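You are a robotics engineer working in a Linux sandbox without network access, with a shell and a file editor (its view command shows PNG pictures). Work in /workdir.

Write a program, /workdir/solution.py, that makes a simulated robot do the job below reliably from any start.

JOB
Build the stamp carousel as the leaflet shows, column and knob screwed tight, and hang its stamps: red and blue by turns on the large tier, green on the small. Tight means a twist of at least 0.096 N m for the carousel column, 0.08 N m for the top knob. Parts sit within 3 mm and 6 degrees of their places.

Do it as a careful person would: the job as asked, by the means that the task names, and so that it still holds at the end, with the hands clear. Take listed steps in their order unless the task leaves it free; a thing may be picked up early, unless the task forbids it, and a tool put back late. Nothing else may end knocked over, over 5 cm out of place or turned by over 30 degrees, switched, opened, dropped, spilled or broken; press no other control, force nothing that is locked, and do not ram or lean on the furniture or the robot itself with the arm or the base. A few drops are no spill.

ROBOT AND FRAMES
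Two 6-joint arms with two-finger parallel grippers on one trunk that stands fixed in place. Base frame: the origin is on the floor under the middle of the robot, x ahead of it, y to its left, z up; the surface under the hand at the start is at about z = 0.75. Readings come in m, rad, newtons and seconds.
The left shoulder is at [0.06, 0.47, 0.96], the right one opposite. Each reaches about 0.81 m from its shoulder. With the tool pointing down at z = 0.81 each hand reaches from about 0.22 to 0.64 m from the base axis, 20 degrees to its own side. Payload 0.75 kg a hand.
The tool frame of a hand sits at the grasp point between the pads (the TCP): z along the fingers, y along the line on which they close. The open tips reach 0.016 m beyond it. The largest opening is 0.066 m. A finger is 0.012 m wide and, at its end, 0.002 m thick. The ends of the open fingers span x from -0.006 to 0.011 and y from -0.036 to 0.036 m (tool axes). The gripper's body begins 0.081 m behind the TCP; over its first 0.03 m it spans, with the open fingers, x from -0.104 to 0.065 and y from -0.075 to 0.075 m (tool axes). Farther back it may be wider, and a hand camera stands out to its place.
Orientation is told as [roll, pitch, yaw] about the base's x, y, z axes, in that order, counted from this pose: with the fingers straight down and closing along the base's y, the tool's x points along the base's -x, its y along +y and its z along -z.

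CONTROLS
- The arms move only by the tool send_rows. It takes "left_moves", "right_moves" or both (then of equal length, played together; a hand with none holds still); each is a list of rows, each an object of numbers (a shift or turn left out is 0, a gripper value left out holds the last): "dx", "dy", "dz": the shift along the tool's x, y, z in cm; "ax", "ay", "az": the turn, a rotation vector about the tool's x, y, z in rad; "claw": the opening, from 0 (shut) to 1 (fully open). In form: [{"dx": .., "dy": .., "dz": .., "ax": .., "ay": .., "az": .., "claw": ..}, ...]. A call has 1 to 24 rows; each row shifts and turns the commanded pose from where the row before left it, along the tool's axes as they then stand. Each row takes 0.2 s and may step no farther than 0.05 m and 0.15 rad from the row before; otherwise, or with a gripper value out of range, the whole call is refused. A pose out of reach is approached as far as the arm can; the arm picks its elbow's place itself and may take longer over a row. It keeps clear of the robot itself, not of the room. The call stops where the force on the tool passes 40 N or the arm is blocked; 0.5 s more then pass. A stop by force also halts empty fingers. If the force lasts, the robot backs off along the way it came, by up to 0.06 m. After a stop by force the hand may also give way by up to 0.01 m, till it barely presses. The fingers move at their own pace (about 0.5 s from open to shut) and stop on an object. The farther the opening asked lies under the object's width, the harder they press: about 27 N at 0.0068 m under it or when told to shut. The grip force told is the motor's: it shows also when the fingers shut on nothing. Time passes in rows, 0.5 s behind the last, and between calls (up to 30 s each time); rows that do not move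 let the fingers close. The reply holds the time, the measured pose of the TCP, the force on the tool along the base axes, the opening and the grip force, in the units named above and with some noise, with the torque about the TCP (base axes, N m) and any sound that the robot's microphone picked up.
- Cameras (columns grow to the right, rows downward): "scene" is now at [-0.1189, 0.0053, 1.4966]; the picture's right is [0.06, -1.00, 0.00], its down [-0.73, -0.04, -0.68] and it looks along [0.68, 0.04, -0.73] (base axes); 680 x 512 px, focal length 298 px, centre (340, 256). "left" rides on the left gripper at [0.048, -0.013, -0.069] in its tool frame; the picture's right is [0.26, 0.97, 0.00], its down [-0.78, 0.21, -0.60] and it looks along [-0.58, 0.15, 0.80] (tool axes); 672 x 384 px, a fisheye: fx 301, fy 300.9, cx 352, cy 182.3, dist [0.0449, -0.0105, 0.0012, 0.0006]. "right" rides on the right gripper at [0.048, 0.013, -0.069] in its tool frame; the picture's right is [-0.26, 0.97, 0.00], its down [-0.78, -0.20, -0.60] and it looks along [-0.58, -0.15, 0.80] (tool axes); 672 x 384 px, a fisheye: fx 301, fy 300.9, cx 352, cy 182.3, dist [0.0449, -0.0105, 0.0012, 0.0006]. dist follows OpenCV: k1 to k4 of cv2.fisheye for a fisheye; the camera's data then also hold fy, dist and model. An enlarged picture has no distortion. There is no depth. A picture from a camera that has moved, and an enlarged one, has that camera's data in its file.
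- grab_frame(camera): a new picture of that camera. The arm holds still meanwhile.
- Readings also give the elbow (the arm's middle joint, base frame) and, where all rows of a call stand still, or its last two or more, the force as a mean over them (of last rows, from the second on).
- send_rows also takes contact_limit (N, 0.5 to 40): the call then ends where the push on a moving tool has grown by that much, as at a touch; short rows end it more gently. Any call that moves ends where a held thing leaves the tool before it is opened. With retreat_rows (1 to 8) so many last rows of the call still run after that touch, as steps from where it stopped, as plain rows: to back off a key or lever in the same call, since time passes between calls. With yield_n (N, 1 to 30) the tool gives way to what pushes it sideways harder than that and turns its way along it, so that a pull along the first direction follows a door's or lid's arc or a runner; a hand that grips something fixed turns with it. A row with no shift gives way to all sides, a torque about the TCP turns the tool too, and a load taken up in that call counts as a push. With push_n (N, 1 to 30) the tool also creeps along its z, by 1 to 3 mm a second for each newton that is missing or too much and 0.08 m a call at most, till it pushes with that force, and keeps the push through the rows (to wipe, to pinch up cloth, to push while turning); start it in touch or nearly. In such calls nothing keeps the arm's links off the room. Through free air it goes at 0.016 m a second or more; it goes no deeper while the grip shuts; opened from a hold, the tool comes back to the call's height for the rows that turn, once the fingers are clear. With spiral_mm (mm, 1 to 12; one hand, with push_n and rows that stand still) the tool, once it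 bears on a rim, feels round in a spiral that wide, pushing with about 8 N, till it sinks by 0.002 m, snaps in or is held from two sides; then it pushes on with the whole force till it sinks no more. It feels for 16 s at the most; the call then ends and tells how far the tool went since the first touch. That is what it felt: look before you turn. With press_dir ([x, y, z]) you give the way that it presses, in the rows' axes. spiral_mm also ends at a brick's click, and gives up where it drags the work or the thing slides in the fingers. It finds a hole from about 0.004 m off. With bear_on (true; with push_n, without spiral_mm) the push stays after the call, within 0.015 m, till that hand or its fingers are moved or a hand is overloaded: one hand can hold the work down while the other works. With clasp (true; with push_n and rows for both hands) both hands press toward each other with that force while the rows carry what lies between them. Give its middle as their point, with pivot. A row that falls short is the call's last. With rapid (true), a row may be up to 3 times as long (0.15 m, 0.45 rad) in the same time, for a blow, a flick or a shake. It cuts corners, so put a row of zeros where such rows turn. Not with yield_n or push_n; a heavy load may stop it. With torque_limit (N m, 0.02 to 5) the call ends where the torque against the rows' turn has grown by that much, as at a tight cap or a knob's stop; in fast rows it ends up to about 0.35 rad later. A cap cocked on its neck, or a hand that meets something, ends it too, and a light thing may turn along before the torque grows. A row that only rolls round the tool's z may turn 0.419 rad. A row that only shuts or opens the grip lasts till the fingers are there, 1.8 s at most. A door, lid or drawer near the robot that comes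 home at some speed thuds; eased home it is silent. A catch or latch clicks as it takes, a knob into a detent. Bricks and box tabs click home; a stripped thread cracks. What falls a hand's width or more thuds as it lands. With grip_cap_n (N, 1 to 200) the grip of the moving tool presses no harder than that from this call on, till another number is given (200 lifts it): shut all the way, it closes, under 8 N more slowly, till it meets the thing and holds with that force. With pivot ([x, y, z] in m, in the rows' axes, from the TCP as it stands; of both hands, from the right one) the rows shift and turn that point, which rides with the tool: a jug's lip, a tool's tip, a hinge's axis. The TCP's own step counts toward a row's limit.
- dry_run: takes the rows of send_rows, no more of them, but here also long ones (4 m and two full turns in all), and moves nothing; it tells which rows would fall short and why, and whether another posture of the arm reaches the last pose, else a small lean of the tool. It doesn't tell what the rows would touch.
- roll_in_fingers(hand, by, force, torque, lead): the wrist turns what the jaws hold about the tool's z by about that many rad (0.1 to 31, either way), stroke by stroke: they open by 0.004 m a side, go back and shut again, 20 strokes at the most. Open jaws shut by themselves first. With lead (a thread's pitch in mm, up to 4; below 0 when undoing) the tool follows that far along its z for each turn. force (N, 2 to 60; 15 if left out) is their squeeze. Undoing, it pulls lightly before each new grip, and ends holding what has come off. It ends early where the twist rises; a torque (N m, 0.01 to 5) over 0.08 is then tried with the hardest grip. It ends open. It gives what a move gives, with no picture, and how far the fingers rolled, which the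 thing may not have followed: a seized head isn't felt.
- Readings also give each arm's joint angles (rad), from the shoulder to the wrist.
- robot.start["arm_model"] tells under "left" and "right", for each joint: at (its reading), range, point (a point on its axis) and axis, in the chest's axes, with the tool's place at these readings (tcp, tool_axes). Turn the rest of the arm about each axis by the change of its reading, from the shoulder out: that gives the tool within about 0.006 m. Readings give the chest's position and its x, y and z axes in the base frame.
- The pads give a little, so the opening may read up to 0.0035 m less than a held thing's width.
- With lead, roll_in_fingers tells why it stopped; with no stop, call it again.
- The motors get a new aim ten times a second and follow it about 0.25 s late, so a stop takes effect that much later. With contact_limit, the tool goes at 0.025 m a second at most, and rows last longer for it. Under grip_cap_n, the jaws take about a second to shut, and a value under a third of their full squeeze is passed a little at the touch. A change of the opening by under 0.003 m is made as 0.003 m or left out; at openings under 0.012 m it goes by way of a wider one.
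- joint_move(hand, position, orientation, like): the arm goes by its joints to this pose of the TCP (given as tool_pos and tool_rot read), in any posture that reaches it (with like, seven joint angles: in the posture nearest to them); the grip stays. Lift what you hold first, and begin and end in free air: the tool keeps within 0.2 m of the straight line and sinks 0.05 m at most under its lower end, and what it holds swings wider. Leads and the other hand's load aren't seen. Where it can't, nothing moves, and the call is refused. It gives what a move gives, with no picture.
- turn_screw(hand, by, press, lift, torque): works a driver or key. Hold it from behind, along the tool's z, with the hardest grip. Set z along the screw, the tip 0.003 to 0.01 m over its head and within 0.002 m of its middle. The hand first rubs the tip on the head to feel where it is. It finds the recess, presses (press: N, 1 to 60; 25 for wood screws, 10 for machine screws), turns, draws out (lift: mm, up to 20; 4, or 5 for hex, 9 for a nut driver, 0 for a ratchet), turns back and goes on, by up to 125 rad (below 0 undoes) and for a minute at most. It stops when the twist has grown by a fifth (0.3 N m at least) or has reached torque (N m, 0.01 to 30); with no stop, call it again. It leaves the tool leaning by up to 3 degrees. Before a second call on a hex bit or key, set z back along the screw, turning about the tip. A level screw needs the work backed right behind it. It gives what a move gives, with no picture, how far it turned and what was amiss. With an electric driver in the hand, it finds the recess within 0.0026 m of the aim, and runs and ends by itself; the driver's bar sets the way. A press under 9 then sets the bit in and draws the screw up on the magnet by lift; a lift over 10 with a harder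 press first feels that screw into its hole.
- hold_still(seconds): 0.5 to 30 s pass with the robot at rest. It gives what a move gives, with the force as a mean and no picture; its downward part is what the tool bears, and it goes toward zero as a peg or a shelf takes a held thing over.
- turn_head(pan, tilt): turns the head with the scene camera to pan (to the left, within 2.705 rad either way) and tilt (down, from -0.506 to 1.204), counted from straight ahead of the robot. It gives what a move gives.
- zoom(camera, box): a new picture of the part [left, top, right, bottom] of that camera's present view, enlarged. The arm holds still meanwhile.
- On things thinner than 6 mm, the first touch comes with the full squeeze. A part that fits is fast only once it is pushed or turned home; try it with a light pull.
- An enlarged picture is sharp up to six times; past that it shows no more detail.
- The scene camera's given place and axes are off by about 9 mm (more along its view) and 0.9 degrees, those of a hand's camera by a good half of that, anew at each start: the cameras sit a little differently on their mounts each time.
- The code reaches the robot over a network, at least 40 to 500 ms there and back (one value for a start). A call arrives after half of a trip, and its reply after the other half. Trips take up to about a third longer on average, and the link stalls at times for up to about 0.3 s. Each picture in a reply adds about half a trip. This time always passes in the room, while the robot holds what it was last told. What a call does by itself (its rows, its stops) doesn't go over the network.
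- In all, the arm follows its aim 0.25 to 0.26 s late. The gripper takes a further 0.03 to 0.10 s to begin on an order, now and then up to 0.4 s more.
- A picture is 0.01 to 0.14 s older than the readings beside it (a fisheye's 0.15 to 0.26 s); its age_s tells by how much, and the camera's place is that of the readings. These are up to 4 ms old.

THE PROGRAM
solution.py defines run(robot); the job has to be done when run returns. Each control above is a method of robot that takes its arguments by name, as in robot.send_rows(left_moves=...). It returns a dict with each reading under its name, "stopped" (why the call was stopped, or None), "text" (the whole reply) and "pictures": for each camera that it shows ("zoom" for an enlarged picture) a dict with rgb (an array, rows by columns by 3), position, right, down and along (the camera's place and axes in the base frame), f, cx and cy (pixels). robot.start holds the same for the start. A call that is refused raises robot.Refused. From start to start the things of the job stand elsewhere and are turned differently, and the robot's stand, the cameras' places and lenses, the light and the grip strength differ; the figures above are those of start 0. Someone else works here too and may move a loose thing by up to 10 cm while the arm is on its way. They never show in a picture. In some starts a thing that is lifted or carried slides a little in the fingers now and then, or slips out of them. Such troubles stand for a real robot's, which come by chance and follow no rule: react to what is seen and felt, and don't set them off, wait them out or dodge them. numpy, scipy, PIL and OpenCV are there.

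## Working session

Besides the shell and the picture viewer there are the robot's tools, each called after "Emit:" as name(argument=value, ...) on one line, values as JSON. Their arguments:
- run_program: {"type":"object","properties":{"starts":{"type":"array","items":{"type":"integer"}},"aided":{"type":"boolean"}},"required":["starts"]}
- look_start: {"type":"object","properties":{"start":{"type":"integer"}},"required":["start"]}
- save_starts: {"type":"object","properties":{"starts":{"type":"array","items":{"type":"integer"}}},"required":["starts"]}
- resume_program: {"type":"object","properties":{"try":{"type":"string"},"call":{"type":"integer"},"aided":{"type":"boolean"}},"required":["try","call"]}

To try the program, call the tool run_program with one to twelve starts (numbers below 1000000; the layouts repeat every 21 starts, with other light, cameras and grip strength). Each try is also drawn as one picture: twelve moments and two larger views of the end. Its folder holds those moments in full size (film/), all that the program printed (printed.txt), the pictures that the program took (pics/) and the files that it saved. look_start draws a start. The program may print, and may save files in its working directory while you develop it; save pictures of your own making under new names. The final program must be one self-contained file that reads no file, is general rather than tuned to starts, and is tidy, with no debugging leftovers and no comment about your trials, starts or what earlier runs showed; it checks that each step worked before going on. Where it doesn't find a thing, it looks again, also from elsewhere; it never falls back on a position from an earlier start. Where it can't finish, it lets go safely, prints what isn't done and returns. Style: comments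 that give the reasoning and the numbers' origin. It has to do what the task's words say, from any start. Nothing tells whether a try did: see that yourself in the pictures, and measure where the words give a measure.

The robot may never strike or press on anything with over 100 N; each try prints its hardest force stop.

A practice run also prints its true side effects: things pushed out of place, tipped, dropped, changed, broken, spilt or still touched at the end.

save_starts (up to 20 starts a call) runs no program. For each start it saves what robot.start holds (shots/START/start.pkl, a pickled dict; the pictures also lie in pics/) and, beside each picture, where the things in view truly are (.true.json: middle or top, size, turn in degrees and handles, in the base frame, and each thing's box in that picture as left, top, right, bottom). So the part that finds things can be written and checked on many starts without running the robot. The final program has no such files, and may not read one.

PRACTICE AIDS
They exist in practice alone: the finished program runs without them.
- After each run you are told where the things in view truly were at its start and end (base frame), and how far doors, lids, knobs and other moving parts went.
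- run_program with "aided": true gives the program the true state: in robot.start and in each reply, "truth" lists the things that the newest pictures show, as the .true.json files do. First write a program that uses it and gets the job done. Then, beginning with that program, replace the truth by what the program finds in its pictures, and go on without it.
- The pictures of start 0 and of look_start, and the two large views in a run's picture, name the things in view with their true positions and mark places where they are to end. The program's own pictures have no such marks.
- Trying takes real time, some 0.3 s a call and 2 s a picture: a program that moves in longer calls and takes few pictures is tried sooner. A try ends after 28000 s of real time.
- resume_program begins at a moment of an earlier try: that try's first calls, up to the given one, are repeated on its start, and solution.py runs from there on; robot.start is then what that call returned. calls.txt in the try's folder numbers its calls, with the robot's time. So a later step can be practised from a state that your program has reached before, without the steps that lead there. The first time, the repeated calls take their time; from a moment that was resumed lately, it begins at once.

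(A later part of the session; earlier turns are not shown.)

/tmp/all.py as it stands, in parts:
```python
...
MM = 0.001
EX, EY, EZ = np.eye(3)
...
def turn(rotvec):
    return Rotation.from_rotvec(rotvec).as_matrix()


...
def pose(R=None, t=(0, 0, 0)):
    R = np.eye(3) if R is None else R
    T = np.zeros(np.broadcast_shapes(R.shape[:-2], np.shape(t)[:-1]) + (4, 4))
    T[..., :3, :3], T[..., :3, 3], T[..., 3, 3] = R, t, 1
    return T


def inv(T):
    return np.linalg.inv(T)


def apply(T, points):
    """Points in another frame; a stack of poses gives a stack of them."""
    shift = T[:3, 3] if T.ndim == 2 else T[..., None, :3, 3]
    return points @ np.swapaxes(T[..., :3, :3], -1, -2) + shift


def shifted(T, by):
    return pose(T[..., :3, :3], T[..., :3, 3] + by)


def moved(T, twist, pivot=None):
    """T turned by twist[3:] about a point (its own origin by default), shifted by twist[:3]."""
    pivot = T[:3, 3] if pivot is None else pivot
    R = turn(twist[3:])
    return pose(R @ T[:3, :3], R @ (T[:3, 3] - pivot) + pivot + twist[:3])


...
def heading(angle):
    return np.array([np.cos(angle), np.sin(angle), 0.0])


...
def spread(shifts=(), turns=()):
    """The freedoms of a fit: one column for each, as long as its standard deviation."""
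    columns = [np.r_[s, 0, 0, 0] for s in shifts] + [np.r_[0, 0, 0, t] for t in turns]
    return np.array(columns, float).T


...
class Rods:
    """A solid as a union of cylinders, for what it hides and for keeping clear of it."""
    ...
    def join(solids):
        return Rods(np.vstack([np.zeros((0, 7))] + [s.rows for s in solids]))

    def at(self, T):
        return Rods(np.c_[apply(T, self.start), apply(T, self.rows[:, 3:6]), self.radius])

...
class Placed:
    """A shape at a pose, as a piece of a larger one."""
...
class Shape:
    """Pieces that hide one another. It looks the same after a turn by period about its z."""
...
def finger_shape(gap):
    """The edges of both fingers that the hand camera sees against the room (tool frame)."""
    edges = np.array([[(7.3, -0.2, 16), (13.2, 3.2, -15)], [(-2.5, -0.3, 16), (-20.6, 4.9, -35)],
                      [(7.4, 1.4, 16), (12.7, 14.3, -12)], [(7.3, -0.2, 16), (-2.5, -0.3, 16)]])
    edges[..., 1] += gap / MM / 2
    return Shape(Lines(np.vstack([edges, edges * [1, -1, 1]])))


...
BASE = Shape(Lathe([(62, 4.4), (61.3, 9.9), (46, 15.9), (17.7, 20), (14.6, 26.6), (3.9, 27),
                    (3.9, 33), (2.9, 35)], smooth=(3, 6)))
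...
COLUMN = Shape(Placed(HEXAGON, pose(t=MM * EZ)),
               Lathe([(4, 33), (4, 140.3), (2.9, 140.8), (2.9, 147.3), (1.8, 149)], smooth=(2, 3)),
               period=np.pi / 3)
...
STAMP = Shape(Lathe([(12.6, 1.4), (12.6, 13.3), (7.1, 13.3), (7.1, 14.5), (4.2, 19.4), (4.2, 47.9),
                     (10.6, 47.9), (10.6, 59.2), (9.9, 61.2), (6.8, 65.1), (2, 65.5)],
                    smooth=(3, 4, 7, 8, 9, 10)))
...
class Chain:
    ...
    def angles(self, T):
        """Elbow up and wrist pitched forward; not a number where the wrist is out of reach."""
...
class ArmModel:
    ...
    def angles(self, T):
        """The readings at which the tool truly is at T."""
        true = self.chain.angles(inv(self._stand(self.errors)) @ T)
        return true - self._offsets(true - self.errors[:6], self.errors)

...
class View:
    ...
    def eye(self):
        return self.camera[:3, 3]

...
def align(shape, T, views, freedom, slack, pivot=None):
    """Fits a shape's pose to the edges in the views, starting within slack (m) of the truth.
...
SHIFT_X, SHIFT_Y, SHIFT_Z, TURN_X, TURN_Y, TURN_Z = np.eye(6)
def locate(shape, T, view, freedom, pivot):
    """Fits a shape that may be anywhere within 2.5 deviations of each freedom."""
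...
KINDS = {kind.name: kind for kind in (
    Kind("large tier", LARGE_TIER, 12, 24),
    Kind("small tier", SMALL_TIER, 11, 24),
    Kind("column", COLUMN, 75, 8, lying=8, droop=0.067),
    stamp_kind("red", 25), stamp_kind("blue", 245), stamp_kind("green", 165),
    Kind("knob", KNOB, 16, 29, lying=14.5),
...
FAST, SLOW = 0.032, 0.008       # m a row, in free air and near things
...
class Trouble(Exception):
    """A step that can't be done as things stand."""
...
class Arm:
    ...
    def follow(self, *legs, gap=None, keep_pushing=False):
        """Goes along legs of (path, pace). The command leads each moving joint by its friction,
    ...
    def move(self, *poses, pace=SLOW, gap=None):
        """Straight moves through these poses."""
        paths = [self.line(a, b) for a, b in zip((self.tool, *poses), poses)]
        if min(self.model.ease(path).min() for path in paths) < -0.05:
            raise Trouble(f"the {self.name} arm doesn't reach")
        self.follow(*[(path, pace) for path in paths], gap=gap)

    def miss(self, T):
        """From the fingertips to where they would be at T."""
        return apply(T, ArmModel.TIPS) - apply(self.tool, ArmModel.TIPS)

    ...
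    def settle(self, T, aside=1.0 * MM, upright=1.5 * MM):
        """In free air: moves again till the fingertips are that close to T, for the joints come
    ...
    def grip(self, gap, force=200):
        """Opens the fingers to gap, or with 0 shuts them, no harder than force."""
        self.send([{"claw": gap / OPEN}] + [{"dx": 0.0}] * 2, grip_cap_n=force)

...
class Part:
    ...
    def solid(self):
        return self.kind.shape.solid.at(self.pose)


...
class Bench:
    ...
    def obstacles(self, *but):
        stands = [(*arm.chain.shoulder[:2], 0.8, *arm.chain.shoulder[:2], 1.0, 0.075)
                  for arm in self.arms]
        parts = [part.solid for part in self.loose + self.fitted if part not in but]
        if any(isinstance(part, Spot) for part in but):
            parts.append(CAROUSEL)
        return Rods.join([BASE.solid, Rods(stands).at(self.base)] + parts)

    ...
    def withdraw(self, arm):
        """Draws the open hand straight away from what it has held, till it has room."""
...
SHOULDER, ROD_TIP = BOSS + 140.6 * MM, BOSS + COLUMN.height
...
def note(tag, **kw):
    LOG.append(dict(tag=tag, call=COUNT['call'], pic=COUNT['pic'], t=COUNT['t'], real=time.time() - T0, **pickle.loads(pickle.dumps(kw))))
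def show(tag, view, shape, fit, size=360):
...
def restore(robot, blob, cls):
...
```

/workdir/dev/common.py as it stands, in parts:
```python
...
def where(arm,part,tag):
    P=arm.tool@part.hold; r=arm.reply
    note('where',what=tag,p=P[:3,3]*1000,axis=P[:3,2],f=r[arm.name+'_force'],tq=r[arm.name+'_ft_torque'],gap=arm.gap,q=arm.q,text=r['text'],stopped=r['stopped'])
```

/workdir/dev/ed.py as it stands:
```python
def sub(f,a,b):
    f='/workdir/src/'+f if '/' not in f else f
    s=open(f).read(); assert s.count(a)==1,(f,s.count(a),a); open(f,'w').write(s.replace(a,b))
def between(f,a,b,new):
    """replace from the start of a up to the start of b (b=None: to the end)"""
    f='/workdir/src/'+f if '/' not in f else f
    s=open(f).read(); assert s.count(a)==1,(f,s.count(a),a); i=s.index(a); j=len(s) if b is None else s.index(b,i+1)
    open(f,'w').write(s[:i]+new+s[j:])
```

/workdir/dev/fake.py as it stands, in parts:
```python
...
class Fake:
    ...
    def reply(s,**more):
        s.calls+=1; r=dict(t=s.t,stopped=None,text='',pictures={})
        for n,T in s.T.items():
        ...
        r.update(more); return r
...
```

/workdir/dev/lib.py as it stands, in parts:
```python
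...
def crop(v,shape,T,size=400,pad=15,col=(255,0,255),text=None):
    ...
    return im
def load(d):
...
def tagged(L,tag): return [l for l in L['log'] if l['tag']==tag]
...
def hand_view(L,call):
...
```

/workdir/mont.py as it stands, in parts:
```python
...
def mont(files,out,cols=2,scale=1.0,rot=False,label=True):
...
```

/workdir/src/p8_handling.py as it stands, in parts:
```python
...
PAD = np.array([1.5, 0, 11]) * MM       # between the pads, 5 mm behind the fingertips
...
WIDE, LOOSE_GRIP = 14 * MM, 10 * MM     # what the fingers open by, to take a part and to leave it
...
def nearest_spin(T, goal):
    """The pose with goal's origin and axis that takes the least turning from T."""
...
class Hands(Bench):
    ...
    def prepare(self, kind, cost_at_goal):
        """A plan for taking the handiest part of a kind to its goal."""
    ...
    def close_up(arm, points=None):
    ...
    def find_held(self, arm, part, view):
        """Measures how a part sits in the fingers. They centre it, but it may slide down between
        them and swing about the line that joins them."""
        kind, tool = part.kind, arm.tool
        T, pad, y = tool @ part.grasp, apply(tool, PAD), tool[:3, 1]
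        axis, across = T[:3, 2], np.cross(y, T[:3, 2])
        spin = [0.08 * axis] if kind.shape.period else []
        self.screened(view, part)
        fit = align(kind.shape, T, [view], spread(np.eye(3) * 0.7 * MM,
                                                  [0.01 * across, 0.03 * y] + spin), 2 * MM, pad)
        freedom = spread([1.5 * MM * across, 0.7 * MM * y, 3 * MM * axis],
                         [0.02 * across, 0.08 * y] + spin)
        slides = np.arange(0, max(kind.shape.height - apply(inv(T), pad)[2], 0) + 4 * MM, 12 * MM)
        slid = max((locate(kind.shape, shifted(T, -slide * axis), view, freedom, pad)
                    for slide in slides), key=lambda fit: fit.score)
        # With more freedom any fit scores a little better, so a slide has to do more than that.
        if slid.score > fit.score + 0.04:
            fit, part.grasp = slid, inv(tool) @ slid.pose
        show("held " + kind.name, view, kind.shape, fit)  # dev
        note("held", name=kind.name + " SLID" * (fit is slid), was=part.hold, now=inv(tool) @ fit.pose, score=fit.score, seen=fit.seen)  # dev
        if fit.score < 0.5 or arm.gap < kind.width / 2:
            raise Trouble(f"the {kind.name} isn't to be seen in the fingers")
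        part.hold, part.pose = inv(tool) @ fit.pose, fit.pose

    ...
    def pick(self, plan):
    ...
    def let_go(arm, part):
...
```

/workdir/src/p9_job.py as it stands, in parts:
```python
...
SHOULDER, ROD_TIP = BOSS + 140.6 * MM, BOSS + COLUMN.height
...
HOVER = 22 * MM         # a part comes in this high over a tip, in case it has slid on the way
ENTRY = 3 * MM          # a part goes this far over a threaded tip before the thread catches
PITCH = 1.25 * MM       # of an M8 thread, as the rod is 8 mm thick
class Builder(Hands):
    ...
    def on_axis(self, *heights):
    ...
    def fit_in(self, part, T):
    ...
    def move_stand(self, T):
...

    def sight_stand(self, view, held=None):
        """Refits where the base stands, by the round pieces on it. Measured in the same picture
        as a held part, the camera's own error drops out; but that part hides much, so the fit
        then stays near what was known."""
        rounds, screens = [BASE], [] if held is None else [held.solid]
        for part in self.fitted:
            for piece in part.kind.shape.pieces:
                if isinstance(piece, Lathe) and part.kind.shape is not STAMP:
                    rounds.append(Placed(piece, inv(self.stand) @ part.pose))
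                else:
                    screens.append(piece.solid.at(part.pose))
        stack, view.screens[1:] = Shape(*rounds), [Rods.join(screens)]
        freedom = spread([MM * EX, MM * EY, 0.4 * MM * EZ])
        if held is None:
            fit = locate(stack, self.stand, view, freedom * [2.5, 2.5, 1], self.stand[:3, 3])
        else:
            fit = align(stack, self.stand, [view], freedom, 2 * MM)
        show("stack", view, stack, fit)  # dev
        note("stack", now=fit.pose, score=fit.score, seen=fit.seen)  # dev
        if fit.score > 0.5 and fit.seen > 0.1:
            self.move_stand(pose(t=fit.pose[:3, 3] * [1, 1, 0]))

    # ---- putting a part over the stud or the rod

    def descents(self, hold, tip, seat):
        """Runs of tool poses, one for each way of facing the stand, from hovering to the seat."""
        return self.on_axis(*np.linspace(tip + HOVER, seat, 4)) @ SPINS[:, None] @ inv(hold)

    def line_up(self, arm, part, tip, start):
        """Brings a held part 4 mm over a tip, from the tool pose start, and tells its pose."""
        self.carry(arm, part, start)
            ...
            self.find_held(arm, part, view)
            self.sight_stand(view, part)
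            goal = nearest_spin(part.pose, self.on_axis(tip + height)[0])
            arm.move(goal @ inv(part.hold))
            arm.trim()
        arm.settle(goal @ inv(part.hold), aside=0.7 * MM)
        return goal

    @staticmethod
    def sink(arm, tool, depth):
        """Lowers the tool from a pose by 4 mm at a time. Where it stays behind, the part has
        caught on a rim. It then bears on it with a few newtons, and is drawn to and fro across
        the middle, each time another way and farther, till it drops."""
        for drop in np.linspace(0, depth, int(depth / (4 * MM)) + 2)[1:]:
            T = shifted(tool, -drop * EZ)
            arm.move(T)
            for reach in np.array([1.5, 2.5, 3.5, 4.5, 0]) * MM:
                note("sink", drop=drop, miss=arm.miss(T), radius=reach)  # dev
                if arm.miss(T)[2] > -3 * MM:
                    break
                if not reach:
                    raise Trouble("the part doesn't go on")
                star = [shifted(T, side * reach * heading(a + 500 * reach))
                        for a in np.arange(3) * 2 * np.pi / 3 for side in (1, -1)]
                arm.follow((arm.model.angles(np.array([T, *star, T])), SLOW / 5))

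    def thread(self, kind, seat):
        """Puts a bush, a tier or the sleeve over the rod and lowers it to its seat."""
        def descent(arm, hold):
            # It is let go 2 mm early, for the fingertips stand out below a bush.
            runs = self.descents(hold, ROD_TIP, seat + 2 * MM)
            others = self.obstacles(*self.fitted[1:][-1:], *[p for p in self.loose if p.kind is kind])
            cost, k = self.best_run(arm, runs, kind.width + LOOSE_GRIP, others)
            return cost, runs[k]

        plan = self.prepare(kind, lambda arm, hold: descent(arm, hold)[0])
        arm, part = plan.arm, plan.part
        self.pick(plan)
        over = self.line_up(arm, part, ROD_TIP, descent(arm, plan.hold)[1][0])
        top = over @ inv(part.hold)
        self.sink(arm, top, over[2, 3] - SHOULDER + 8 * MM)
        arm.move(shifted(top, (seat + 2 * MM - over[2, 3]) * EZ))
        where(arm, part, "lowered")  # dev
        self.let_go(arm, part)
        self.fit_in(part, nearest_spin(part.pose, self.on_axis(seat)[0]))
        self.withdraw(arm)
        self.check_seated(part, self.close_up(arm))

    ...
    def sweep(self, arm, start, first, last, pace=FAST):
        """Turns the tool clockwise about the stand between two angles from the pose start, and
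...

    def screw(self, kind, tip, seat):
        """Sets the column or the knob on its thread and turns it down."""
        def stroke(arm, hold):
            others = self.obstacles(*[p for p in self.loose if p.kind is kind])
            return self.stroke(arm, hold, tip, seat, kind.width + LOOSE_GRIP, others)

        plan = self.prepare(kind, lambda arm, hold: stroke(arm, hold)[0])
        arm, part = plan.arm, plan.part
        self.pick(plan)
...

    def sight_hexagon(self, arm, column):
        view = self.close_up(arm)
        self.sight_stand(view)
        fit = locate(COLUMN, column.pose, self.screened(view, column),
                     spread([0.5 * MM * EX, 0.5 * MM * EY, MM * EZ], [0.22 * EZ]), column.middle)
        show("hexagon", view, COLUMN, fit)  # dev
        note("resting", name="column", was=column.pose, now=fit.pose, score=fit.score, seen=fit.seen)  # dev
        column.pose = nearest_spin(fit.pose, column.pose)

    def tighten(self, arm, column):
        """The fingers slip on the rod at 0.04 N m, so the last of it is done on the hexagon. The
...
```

View /tmp/a.png

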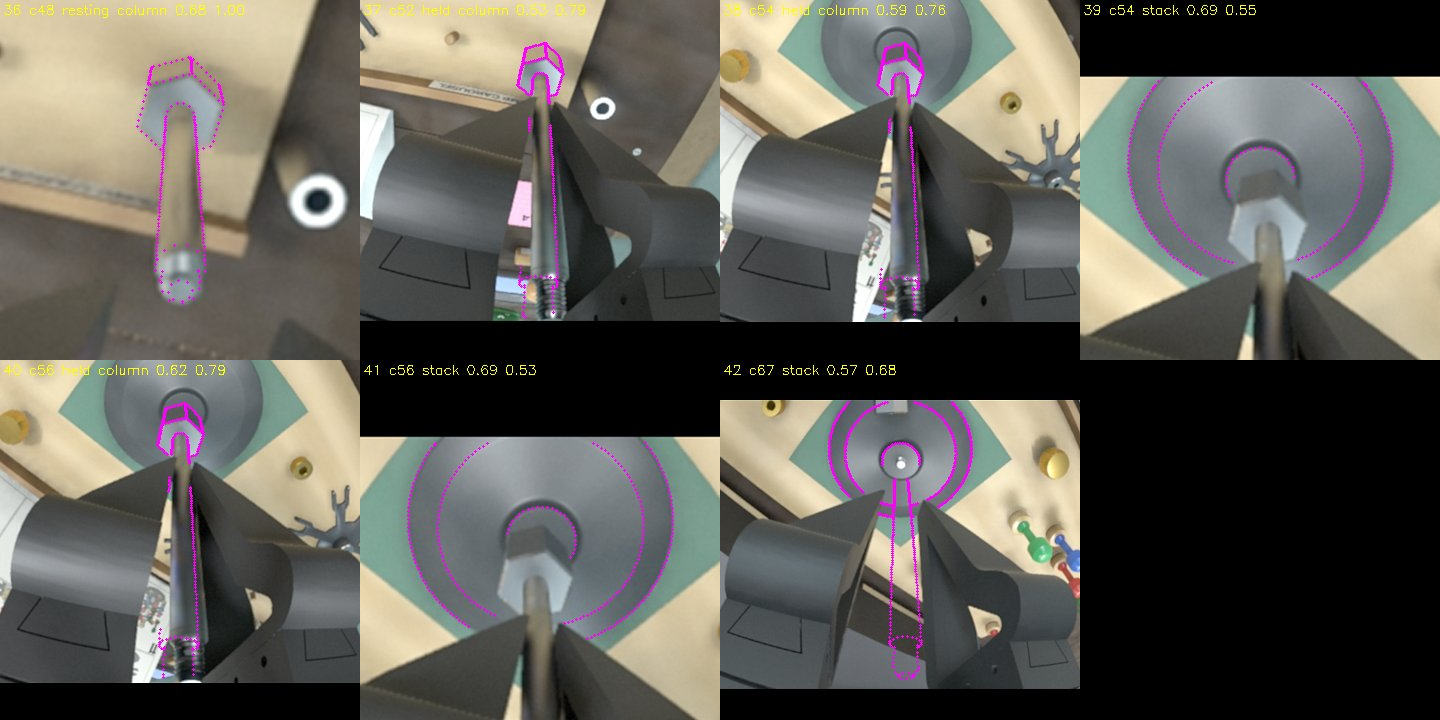

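```bash
cd /workdir && python3 dev/r.py 016_start5 150 | cut -c1-200 | tail -22; python3 - <<'E'
exec(open('/workdir/dev/lib.py').read())
L=load('016_start5')
calls=[l for l in L['log'] if l['tag']=='call']
for l in calls[-4:]:
    r=l['reply']; print(l['call'],l['name'],r['t'],r['stopped'],len(l['kw'].get('left_moves',[])), r['left_tool_pos'],r['left_finger_gap'])
print(calls[-1]['reply']['text'])
E
ls runs/016_start1 runs/016_start1/film; cat runs/016_start5/printed.txt | head -20
```

```text
c152 t366 stroke 25.9 torque 0.05 gap 7.2 miss [ 0.2  0.9 -0.7]
c154 t368 stack 0.83 0.51 [ 1.9  3.4 -0.3]
c154 t368 resting column 0.73 0.98 grip [  1.8   2.9 101.1] d [-0.1 -0.4 -0.9] rot [-0.   0.  19.5]
c158 t378 stack 0.72 0.56 [ 2.7  3.9 -0.8]
c158 t378 resting column 0.72 0.98 grip [  3.    4.1 101.2] d [ 0.3  0.1 -0.8] rot [-0.   0.   0.8]
c167 t396 hex gap 21.4 idle [0.12 0.09 0.07] twists [0.17 0.2  0.21]
c170 t401 stack 0.74 0.55 [ 2.8  3.7 -0.3]
c170 t401 resting column 0.70 0.97 grip [  2.8   3.7 102. ] d [-0.1  0.  -0. ] rot [ 0.  -0.  -9.9]
c171 t401 STATE step1
c171 t401 plan bush left 2.2 lean 20
c173 t409 resting bush 0.91 1.00 grip [-39.9 113.8   7.5] d [ 0.1 -1.2 -0. ] rot [0. 0. 0.]
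c175 t413 gripped bush gap 18.0 miss [-0.6 -0.4 -0.7]
c177 t415 held bush 0.92 0.76 grip [ 2.7  0.5 13.5] d [0.9 0.5 0.3] rot [-0.1 -0.8  0. ]
c178 t418 ame} arm was stopped on its way")
<run_path>.Trouble: the left arm was stopped on its way
175 send_rows 413.0 None 3 [0.3916, 0.1174, 0.7823] 0.018
176 send_rows 414.9 None 6 [0.3916, 0.1179, 0.8017] 0.018
runs/016_start1:
calls.txt
film
film.png
log.pkl
pics
printed.txt
solution.py

runs/016_start1/film:
00_0s.png
01_37s.png
02_68s.png
03_113s.png
04_148s.png
05_188s.png
06_242s.png
07_310s.png
08_389s.png
09_514s.png
10_643s.png
11_753s.png
<run_path>.Trouble: the left arm was stopped on its way ['step', 'thread', 'line_up', 'carry', 'travel', 'follow']Traceback (most recent call last):
  File "<stdin>", line 5, in <module>
KeyError: 't'
```

```bash
cd /workdir && python3 - <<'E'
exec(open('/workdir/dev/lib.py').read())
L=load('016_start5')
calls=[l for l in L['log'] if l['tag']=='call']
print(calls[-1]['reply']['text']); print(calls[-1]['reply']['stopped'], len(calls[-1]['kw']['left_moves']))
E
tail -3 runs/016_start5/calls.txt | cut -c1-300
```

```text
t: 418.3
left_tool_pos: [0.3487, -0.0079, 0.9253]
left_tool_rot: [-0.003, -0.308, -1.082]
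left_force: [-1.4, 3.1, -0.5]
left_ft_torque: [-0.1, 0.0, 0.04]
left_finger_gap: 0.0
left_grip_force: 23.1
left_joint angles: [1.019, 0.545, 0.0, 1.262, 0.028, 1.03, -0.075]
left_elbow: [0.168, 0.294, 1.186]
right_tool_pos: [0.2338, -0.6351, 1.0743]
right_tool_rot: [0.05, -0.052, -0.552]
right_force: [-0.3, -0.4, -0.1]
right_ft_torque: [0.02, 0.02, -0.03]
right_finger_gap: 0.066
right_grip_force: 0.1
right_joint angles: [-0.812, -0.419, 0.0, 1.939, 0.061, 1.585, -0.26]
right_elbow: [0.0129, -0.4208, 1.2581]
left joints allow a turn about the tool's z of: [2.967, -3.142]
chest position: [-0.0001, -0.0001, 0.9599]
chest axes: [[1.0, 0.0, 0.0], [0.0, 1.0, 0.0], [0.0, 0.0, 1.0]]
head pan, tilt: [-0.051, 0.712]
heard: thud
stopped in row 8 (left hand): the held thing left the tool; the commanded pose is now the measured one
stopped in row 8 (left hand): the held thing left the tool; the commanded pose is now the measured one 14
176 414.9 s send_rows
177 415.0 s grab_frame
178 418.3 s send_rows
```

View /workdir/runs/016_start1/film.png

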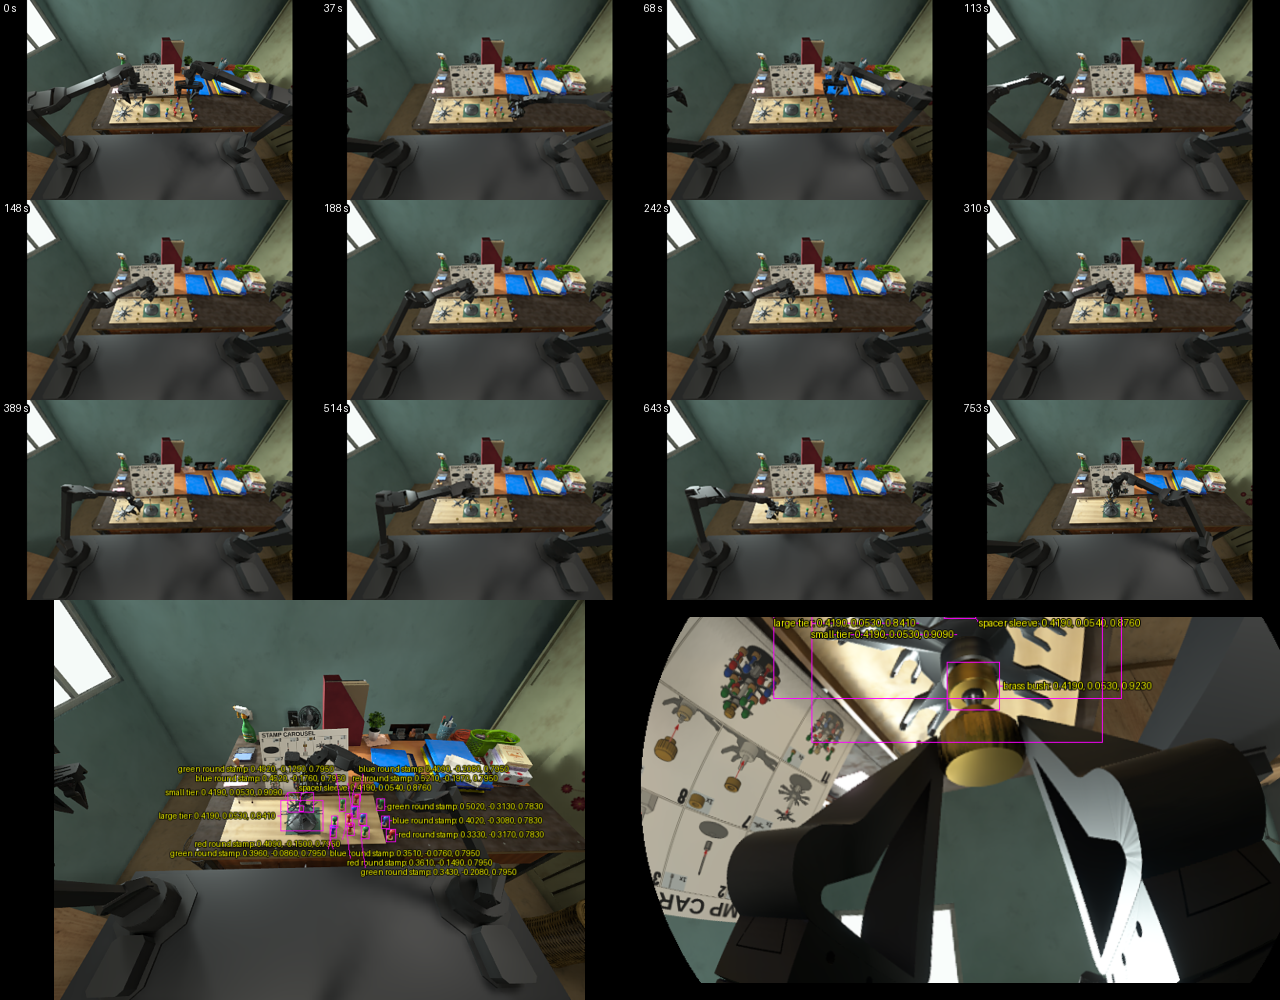

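```bash
cd /workdir && cat dev/lib.py && V=1 python3 dev/r.py 016_start1 330 | cut -c1-200
```

```text
import sys,os,pickle,glob,json,time
os.environ.setdefault('OMP_NUM_THREADS','1'); os.environ.setdefault('OPENBLAS_NUM_THREADS','1')
sys.path.insert(0,'/workdir/dev'); sys.path.insert(0,'/workdir')
_SRC="".join(open(f).read() for f in sorted(glob.glob("/workdir/src/p*.py")))+open("/workdir/src/z_dev.py").read(); open("/tmp/all.py","w").write(_SRC); exec(compile(_SRC,"/tmp/all.py","exec"))
from ds import load_run
from mont import mont
np.set_printoptions(precision=2,suppress=True,linewidth=220)
def canvas(v,scale=1): return cv2.resize((255*(v.rgb[:,:,::-1]/255.)**0.7).astype(np.uint8),None,fx=scale,fy=scale,interpolation=cv2.INTER_CUBIC)
def paint(im,v,shape,T,scale=1,col=(255,0,255),spacing=3,text=None):
    P,uv,_=v.trace(shape,T,spacing); uv=uv[v.sees(P)]
    for p in (uv+.5)*scale-.5: cv2.circle(im,(int(round(p[0])),int(round(p[1]))),int(scale>1),col,-1)
    if text and len(uv): cv2.putText(im,text,(int(uv[:,0].max()*scale),int(uv[:,1].min()*scale)+8),0,0.4,col)
    return im
def crop(v,shape,T,size=400,pad=15,col=(255,0,255),text=None):
    P,uv,_=v.trace(shape,T,3); ok=v.sees(P); c=(uv.min(0)+uv.max(0))/2; w=(uv.max(0)-uv.min(0)).max()+2*pad; s=size/w
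    M=np.array([[s,0,size/2-s*c[0]],[0,s,size/2-s*c[1]]]); im=cv2.warpAffine(canvas(v),M,(size,size),flags=cv2.INTER_CUBIC)
    for p in uv[ok]@M[:,:2].T+M[:,2]: cv2.circle(im,(int(round(p[0])),int(round(p[1]))),1 if size>300 else 0,col,-1)
    if text: cv2.putText(im,text,(3,14),0,0.45,(0,255,255))
    return im
def load(d):
    d=d if '/' in d else 'runs/'+d
    L=pickle.load(open(d+'/log.pkl','rb')); L['dir']=d; return L
def tagged(L,tag): return [l for l in L['log'] if l['tag']==tag]
def shown(L,idx,out='/tmp/a.png',cols=4,scale=1): mont([cv2.imdecode(L['shown'][i],1) for i in idx],out,cols,scale)
def picfiles(L):
    f=sorted([f for f in glob.glob(L['dir']+'/pics/*.png') if not os.path.basename(f).startswith('000_')],key=lambda f:int(os.path.basename(f).split('_')[0]))
    return f[len(f)-tagged(L,'call')[-1]['pic']:]
def hand_view(L,call):
    l=[l for l in tagged(L,'look') if l['call']==call][0]; v=view_of(L,call); v.screens=[Fingers(l['tool'],l['gap'])]; return v,l['tool']
def view_of(L,call,camera=None):
    """the View of the picture taken by that call (1-based), with the camera pose that the program used"""
    c=[l for l in L['log'] if l['tag']=='call' and l['call']==call][0]; p=dict(list(c['reply']['pictures'].values())[0]); p['rgb']=cv2.imread(picfiles(L)[c['pic']-1])[:,:,::-1].copy()
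    return View(p,camera if camera is not None else [l for l in tagged(L,'look') if l['call']==call][0]['camera'])
c330 t678 STATE step6
c330 t678 plan knob right 4.8 lean 30
c335 t693 resting knob 0.82 1.00 grip [  23.  -309.8   16.2] d [-2.   0.2  0.2] rot [0. 0. 0.]
c340 t701 gripped knob gap 28.8 miss [-0.1 -0.3  0.3]
c342 t703 held knob 0.87 0.99 grip [-0.1 -0.5 10.6] d [-1.5 -0.5 -0.1] rot [ 0.1  0.1 -0. ]
c344 t709 held knob 0.88 0.98 grip [ 0.  -0.6 10.2] d [ 0.1 -0.1 -0.5] rot [-0.  -0.5  0. ]
c344 t709 stack 0.43 0.18 [-10.7   3.8  -0. ]
c346 t711 held knob 0.88 0.98 grip [ 0.1 -0.6 10.1] d [ 0.   0.  -0.1] rot [ 0. -0. -0.]
c346 t711 stack 0.48 0.18 [-10.8   3.8   0.1]
c354 t722 sink 3 r1.5 [-0.  -0.8 -4. ]
c355 t726 sink 3 r2.5 [-0.3 -0.8  1.3]
c356 t727 sink 6 r1.5 [-1.  -0.9 -4.8]
c357 t730 sink 6 r2.5 [-0.6  0.1 -0.9]
c358 t732 sink 9 r1.5 [-1.   0.4 -3.6]
c359 t735 sink 9 r2.5 [ 0.2 -1.  -3.2]
c360 t739 sink 9 r3.5 [-0.  -1.4 -3.1]
c362 t746 sink 9 r4.5 [ 0.4 -0.6 -5.8]
c364 t753 sink 9 r0.0 [ 0.  -1.1 -7.7]
c364 t753 nk
    raise Trouble("the part doesn't go on")
<run_path>.Trouble: the part doesn't go on
```

```bash
cd /workdir && cat > /tmp/t1.py <<'E'
exec(open('/workdir/dev/lib.py').read())
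L=load('016_start1')
class R: pass
states=tagged(L,'state')
ims=[]
for l in tagged(L,'stack'):
    c=l['call']
    held=[h for h in tagged(L,'held') if h['call']==c]
    if not held: continue
    st=[s for s in states if s['call']<c][-1]
    b=restore(R(),dict(start=L['start'],state=st['state']),Job)
    v,tool=hand_view(L,c)
    kind=KINDS[held[0]['name'].replace(' SLID','')]; part=Part(kind,tool@held[0]['now'],1)
    rounds, screens = [BASE], [part.solid]
    for p in b.fitted:
        for piece in p.kind.shape.pieces:
            if isinstance(piece, Lathe): rounds.append(Placed(piece, inv(b.stand) @ p.pose))
            else: screens.append(piece.solid.at(p.pose))
    stack, v.screens[1:] = Shape(*rounds), [Rods.join(screens)]
    f1=align(stack,b.stand,[v],spread([MM*EX,MM*EY,.4*MM*EZ]),2*MM)
    f2=locate(stack,b.stand,v,spread([2.5*MM*EX,2.5*MM*EY,.7*MM*EZ]),b.stand[:3,3])
    tip=apply(b.stand,ROD_TIP*EZ)
    f3=locate(stack,b.stand,v,spread([2.5*MM*EX,2.5*MM*EY,.7*MM*EZ],[.003*EX,.003*EY]),tip)
    print(c,kind.name,*[f"| {f.score:.2f} {f.seen:.2f} {(apply(f.pose,ROD_TIP*EZ)-tip)*1e3}" for f in (f1,f2,f3)])
    if kind.name in('knob','large tier','small tier'): ims+=[crop(v,stack,f.pose,400,text=f"{c} {f.score:.2f}") for f in (f1,f3)]
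mont(ims,'/tmp/a.png',4,1)
E
python3 /tmp/t1.py
```

```text
58 column | 0.71 0.51 [1.25 1.07 0.38] | 0.71 0.51 [1.28 1.1  0.47] | 0.71 0.51 [1.29 1.07 0.46]
60 column | 0.71 0.51 [ 0.28 -0.16  0.22] | 0.71 0.51 [ 0.28 -0.18  0.29] | 0.71 0.51 [ 0.26 -0.25  0.26]
181 bush | 0.78 0.27 [-1.83 -0.43 -0.21] | 0.79 0.27 [-1.1  -0.51 -1.42] | 0.79 0.27 [-1.07 -0.48 -1.35]
183 bush | 0.77 0.33 [-1.66 -0.01 -0.13] | 0.77 0.33 [-0.97 -0.06 -1.49] | 0.78 0.33 [-0.97 -0.09 -1.49]
228 large tier | 0.96 0.01 [-0.02  0.19 -0.  ] | 0.96 0.01 [-0.02  0.2   0.  ] | 0.96 0.01 [-0.02  0.21 -0.  ]
230 large tier | 0.97 0.01 [-0.03  0.23  0.  ] | 0.97 0.01 [-0.03  0.23  0.  ] | 0.97 0.01 [-0.03  0.23 -0.  ]
262 sleeve | 0.79 0.37 [-0.88 -0.1  -0.05] | 0.79 0.37 [-0.38 -0.31 -1.42] | 0.80 0.37 [-0.86  0.02  0.06]
264 sleeve | 0.78 0.34 [-0.97  0.29 -0.07] | 0.76 0.37 [-1.61  0.58  1.3 ] | 0.77 0.36 [-1.48  0.72  1.42]
285 small tier | 0.68 0.07 [-0.1   0.82 -0.05] | 0.75 0.06 [-0.42  1.26 -0.04] | 0.74 0.06 [-0.39  1.18 -0.03]
287 small tier | 0.75 0.09 [0.11 0.03 0.02] | 0.77 0.10 [ 0.69 -0.53 -1.54] | 0.76 0.10 [-0.76  0.7   1.64]
315 bush | 0.71 0.22 [0.31 0.29 0.02] | 0.71 0.26 [-0.09  0.62  1.29] | 0.72 0.26 [-0.07  0.73  1.43]
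317 bush | 0.70 0.21 [-0.36 -0.12  0.  ] | 0.69 0.24 [-0.79  0.18  1.19] | 0.69 0.24 [-0.74  0.24  1.24]
344 knob | 0.43 0.18 [-0.27  0.13 -0.02] | 0.69 0.18 [0.03 3.05 0.04] | 0.68 0.18 [0.   3.08 0.02]
346 knob | 0.48 0.18 [-0.35  0.09  0.1 ] | 0.64 0.19 [-0.47  1.25  0.99] | 0.63 0.19 [-0.46  1.23  1.01]
```

View /tmp/a.png

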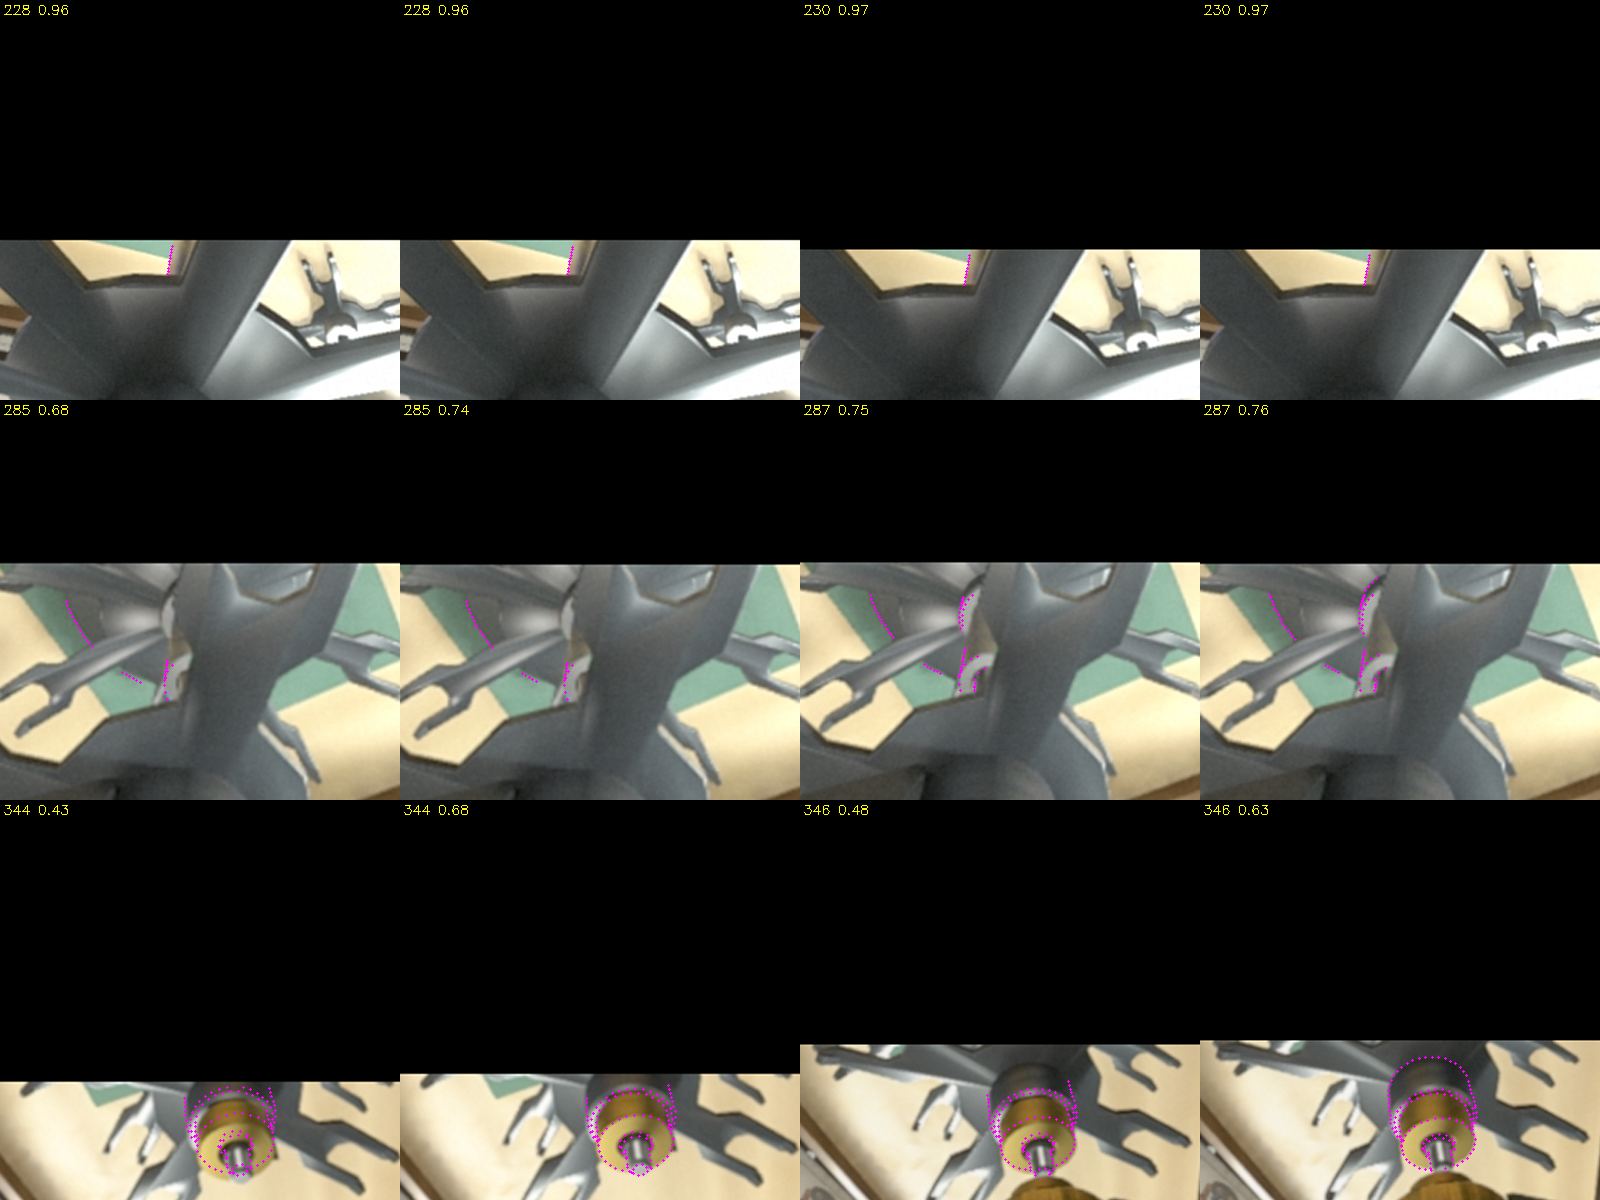

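```bash
cd /workdir && cat > /tmp/e.py <<'E'
exec(open('/workdir/dev/ed.py').read())
between('p9_job.py','    def sight_stand(self, view, held=None):','    # ---- putting a part over','''    def sight_stand(self, view, held=None):
        """Refits where the base stands, by the round pieces on it, and tells whether they were
        seen. Measured in the same picture as a held part, the camera's own error drops out."""
        rounds, screens = [BASE], [] if held is None else [held.solid]
        for part in self.fitted:
            for piece in part.kind.shape.pieces:
                if isinstance(piece, Lathe) and part.kind.shape is not STAMP:
                    rounds.append(Placed(piece, inv(self.stand) @ part.pose))
                else:
                    screens.append(piece.solid.at(part.pose))
        stack, view.screens[1:] = Shape(*rounds), [Rods.join(screens)]
        fit = locate(stack, self.stand, view, spread([2.5 * MM * EX, 2.5 * MM * EY, 0.5 * MM * EZ]),
                     self.stand[:3, 3])
        show("stack", view, stack, fit)  # dev
        note("stack", now=fit.pose, score=fit.score, seen=fit.seen)  # dev
        if fit.score > 0.5 and fit.seen > 0.12:
            self.move_stand(pose(t=fit.pose[:3, 3] * [1, 1, 0]))
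            return True
        return False

''')
between('p9_job.py','    @staticmethod\n    def sink(','    def thread(','''    @staticmethod
    def sink(arm, tool, depth, reaches):
        """Lowers the tool from a pose by 4 mm at a time, and tells whether it got down. Where it
        stays behind, the part has caught on a rim. It then bears on it with a few newtons, and is
        drawn to and fro across the middle, each time another way and farther, till it drops."""
        for drop in np.linspace(0, depth, int(depth / (4 * MM)) + 2)[1:]:
            T = shifted(tool, -drop * EZ)
            arm.move(T)
            for n, reach in enumerate([*reaches, 0]):
                note("sink", drop=drop, miss=arm.miss(T), radius=reach * MM)  # dev
                if arm.miss(T)[2] > -2.2 * MM:
                    break
                if not reach:
                    return False
                star = [shifted(T, side * reach * MM * heading(a + n / 2))
                        for a in np.arange(3) * 2 * np.pi / 3 for side in (1, -1)]
                arm.follow((arm.model.angles(np.array([T, *star, T])), SLOW / 5))
        return True

''')
sub('p9_job.py','''        self.sink(arm, top, over[2, 3] - SHOULDER + 8 * MM)
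''','''        if not self.sink(arm, top, over[2, 3] - SHOULDER + 8 * MM, (1.5, 2.5, 3.5, 4.5)):
            raise Trouble(f"the {kind.name} doesn't go over the rod")
''')
between('p9_job.py','    def screw(self, kind, tip, seat):','    def sight_hexagon(','''    def catch_thread(self, arm, part, tip, start, angle):
        """Presses a held part on its thread and gives it the first turn. It has caught if it then
        holds the hand back from rising by 5 mm."""
        for _ in range(4):
            over = self.line_up(arm, part, tip, start)
            top, depth = over @ inv(part.hold), over[2, 3] - tip + ENTRY + 1.5 * MM
            self.sink(arm, top, depth, (1.5, 2.5))
            self.sweep(arm, shifted(top, -depth * EZ), 0, angle)
            where(arm, part, "first stroke")  # dev
            down = arm.tool
            arm.move(shifted(down, 5 * MM * EZ))
            where(arm, part, "pulled")  # dev
            if arm.miss(down)[2] > -2.5 * MM:
                return arm.move(down)
            arm.move(shifted(down, HOVER * EZ))
        raise Trouble(f"the {part.kind.name} doesn't catch on its thread")

    def screw(self, kind, tip, seat):
        """Sets the column or the knob on its thread and turns it down."""
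        def stroke(arm, hold):
            others = self.obstacles(*[p for p in self.loose if p.kind is kind])
            return self.stroke(arm, hold, tip, seat, kind.width + LOOSE_GRIP, others)

        plan = self.prepare(kind, lambda arm, hold: stroke(arm, hold)[0])
        arm, part = plan.arm, plan.part
        self.pick(plan)
        _, run, angle = stroke(arm, plan.hold)
        self.catch_thread(arm, part, tip, run[0], angle)
        self.let_go(arm, part)
        self.fit_in(part, nearest_spin(part.pose, self.on_axis(tip - ENTRY)[0]))
        turned, torques = angle, []
        while turned < (tip - ENTRY - seat) / PITCH * 2 * np.pi + (1.5 if kind.name == "column" else 25):
            height = max(seat, tip - ENTRY - PITCH * turned / (2 * np.pi))
            part.pose[2, 3] = height
            self.sight_stand(self.close_up(arm))
            start = nearest_spin(run[-1] @ plan.hold, self.on_axis(height)[0]) @ inv(plan.hold)
            self.sweep(arm, start, angle, 0)
            arm.settle(start)
            arm.grip(0)
            torque = self.sweep(arm, start, 0, angle)
            note("say", text=f"stroke {turned:.1f} torque {torque:.2f} gap {arm.gap * 1e3:.1f} miss {(arm.miss(moved(start, -angle * TURN_Z, self.stand[:3, 3])) * 1e3).round(1)} {arm.reply['text'].split('heard')[1:]}")  # dev
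            arm.grip(kind.width + LOOSE_GRIP)
            turned += angle
            torques.append(torque)
            if len(torques) > 4 and min(torques[-2:]) > np.median(torques) + 0.09:
                break
        part.pose = nearest_spin(part.pose, self.on_axis(seat)[0])
        if kind.shape is COLUMN:
            self.tighten(arm, part)
        else:
            self.withdraw(arm)

''')
sub('p8_handling.py','''        fit = align(kind.shape, T, [view], spread(np.eye(3) * 0.7 * MM,
                                                  [0.01 * across, 0.03 * y] + spin), 2 * MM, pad)
        freedom = spread([1.5 * MM * across, 0.7 * MM * y, 3 * MM * axis],
                         [0.02 * across, 0.08 * y] + spin)''','''        fit = align(kind.shape, T, [view], spread(np.eye(3) * 0.7 * MM,
                                                  [0.01 * across, 0.03 * y] + spin), 2 * MM, pad)
        freedom = spread([1.5 * MM * across, 0.7 * MM * y, 3 * MM * axis],
                         [0.03 * across, 0.08 * y] + spin)''')
E
python3 /tmp/e.py; cat > /tmp/t2.py <<'E'
exec(open('/workdir/dev/lib.py').read())
L=load('016_start7')
ims=[]
for c in (52,54,56):
    h=[h for h in tagged(L,'held') if h['call']==c][0]
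    v,tool=hand_view(L,c); T=tool@h['now']; pad=apply(tool,PAD); y=tool[:3,1]; axis=T[:3,2]; across=np.cross(y,axis)
    for sa in (0.02,0.04):
        fr=spread([1.5*MM*across,.7*MM*y,3*MM*axis],[sa*across,.08*y,.08*axis])
        f=locate(COLUMN,T,v,fr,pad); print(c,sa,f"{f.score:.2f}",apply(inv(tool)@f.pose,np.array([[0,0,0],[0,0,.075],[0,0,.14]])).ravel()*1e3)
    fr=spread([1.5*MM*across,1.5*MM*y,1*MM*axis],[.02*across,.02*y,.08*axis])
    f=locate(COLUMN,T,v,fr,pad); print(c,'wide y',f"{f.score:.2f}",apply(inv(tool)@f.pose,np.array([[0,0,0],[0,0,.075],[0,0,.14]])).ravel()*1e3)
    ims.append(crop(v,COLUMN,f.pose,500,text=f"{f.score:.2f}"))
    fs=finger_shape([l for l in tagged(L,'look') if l['call']==c][0]['gap']); v.screens=[]
    g=align(fs,tool,[v],spread(np.eye(3)*2*MM),2*MM); print('  fingers',g.score,(inv(tool)@g.pose)[:3,3]*1e3)
    ims.append(crop(v,fs,tool,500))
mont(ims,'/tmp/a.png',3,1)
E
python3 /tmp/t2.py
```

```text
52 0.02 0.57 [  0.82   1.55  88.24   0.29   0.96  13.24  -0.16   0.45 -51.75]
52 0.04 0.58 [  0.44   1.68  90.38  -0.84   1.35  15.39  -1.95   1.06 -49.59]
52 wide y 0.61 [  1.36   0.69  87.35   0.13   2.24  12.38  -0.93   3.59 -52.6 ]
  fingers 0.4920578233978483 [ 0.7   1.26 -0.05]
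54 0.02 0.71 [  1.02   1.03  86.4    2.33   1.37  11.41   3.46   1.66 -53.58]
54 0.04 0.69 [  0.95   1.05  87.26   2.48   1.3   12.27   3.8    1.53 -52.71]
54 wide y 0.70 [  1.51   0.88  84.18   2.49   1.33   9.18   3.34   1.72 -55.81]
  fingers 0.6292829016386818 [ 0.69  1.35 -0.09]
56 0.02 0.72 [  1.6    1.01  84.34   2.35   1.41   9.35   3.     1.77 -55.65]
56 0.04 0.68 [ -1.28   1.73  89.83   1.65   1.53  14.89   4.2    1.37 -50.06]
56 wide y 0.70 [  1.43   1.08  84.24   2.35   1.42   9.24   3.14   1.72 -55.75]
  fingers 0.613883655978211 [ 0.74  1.33 -0.17]
```

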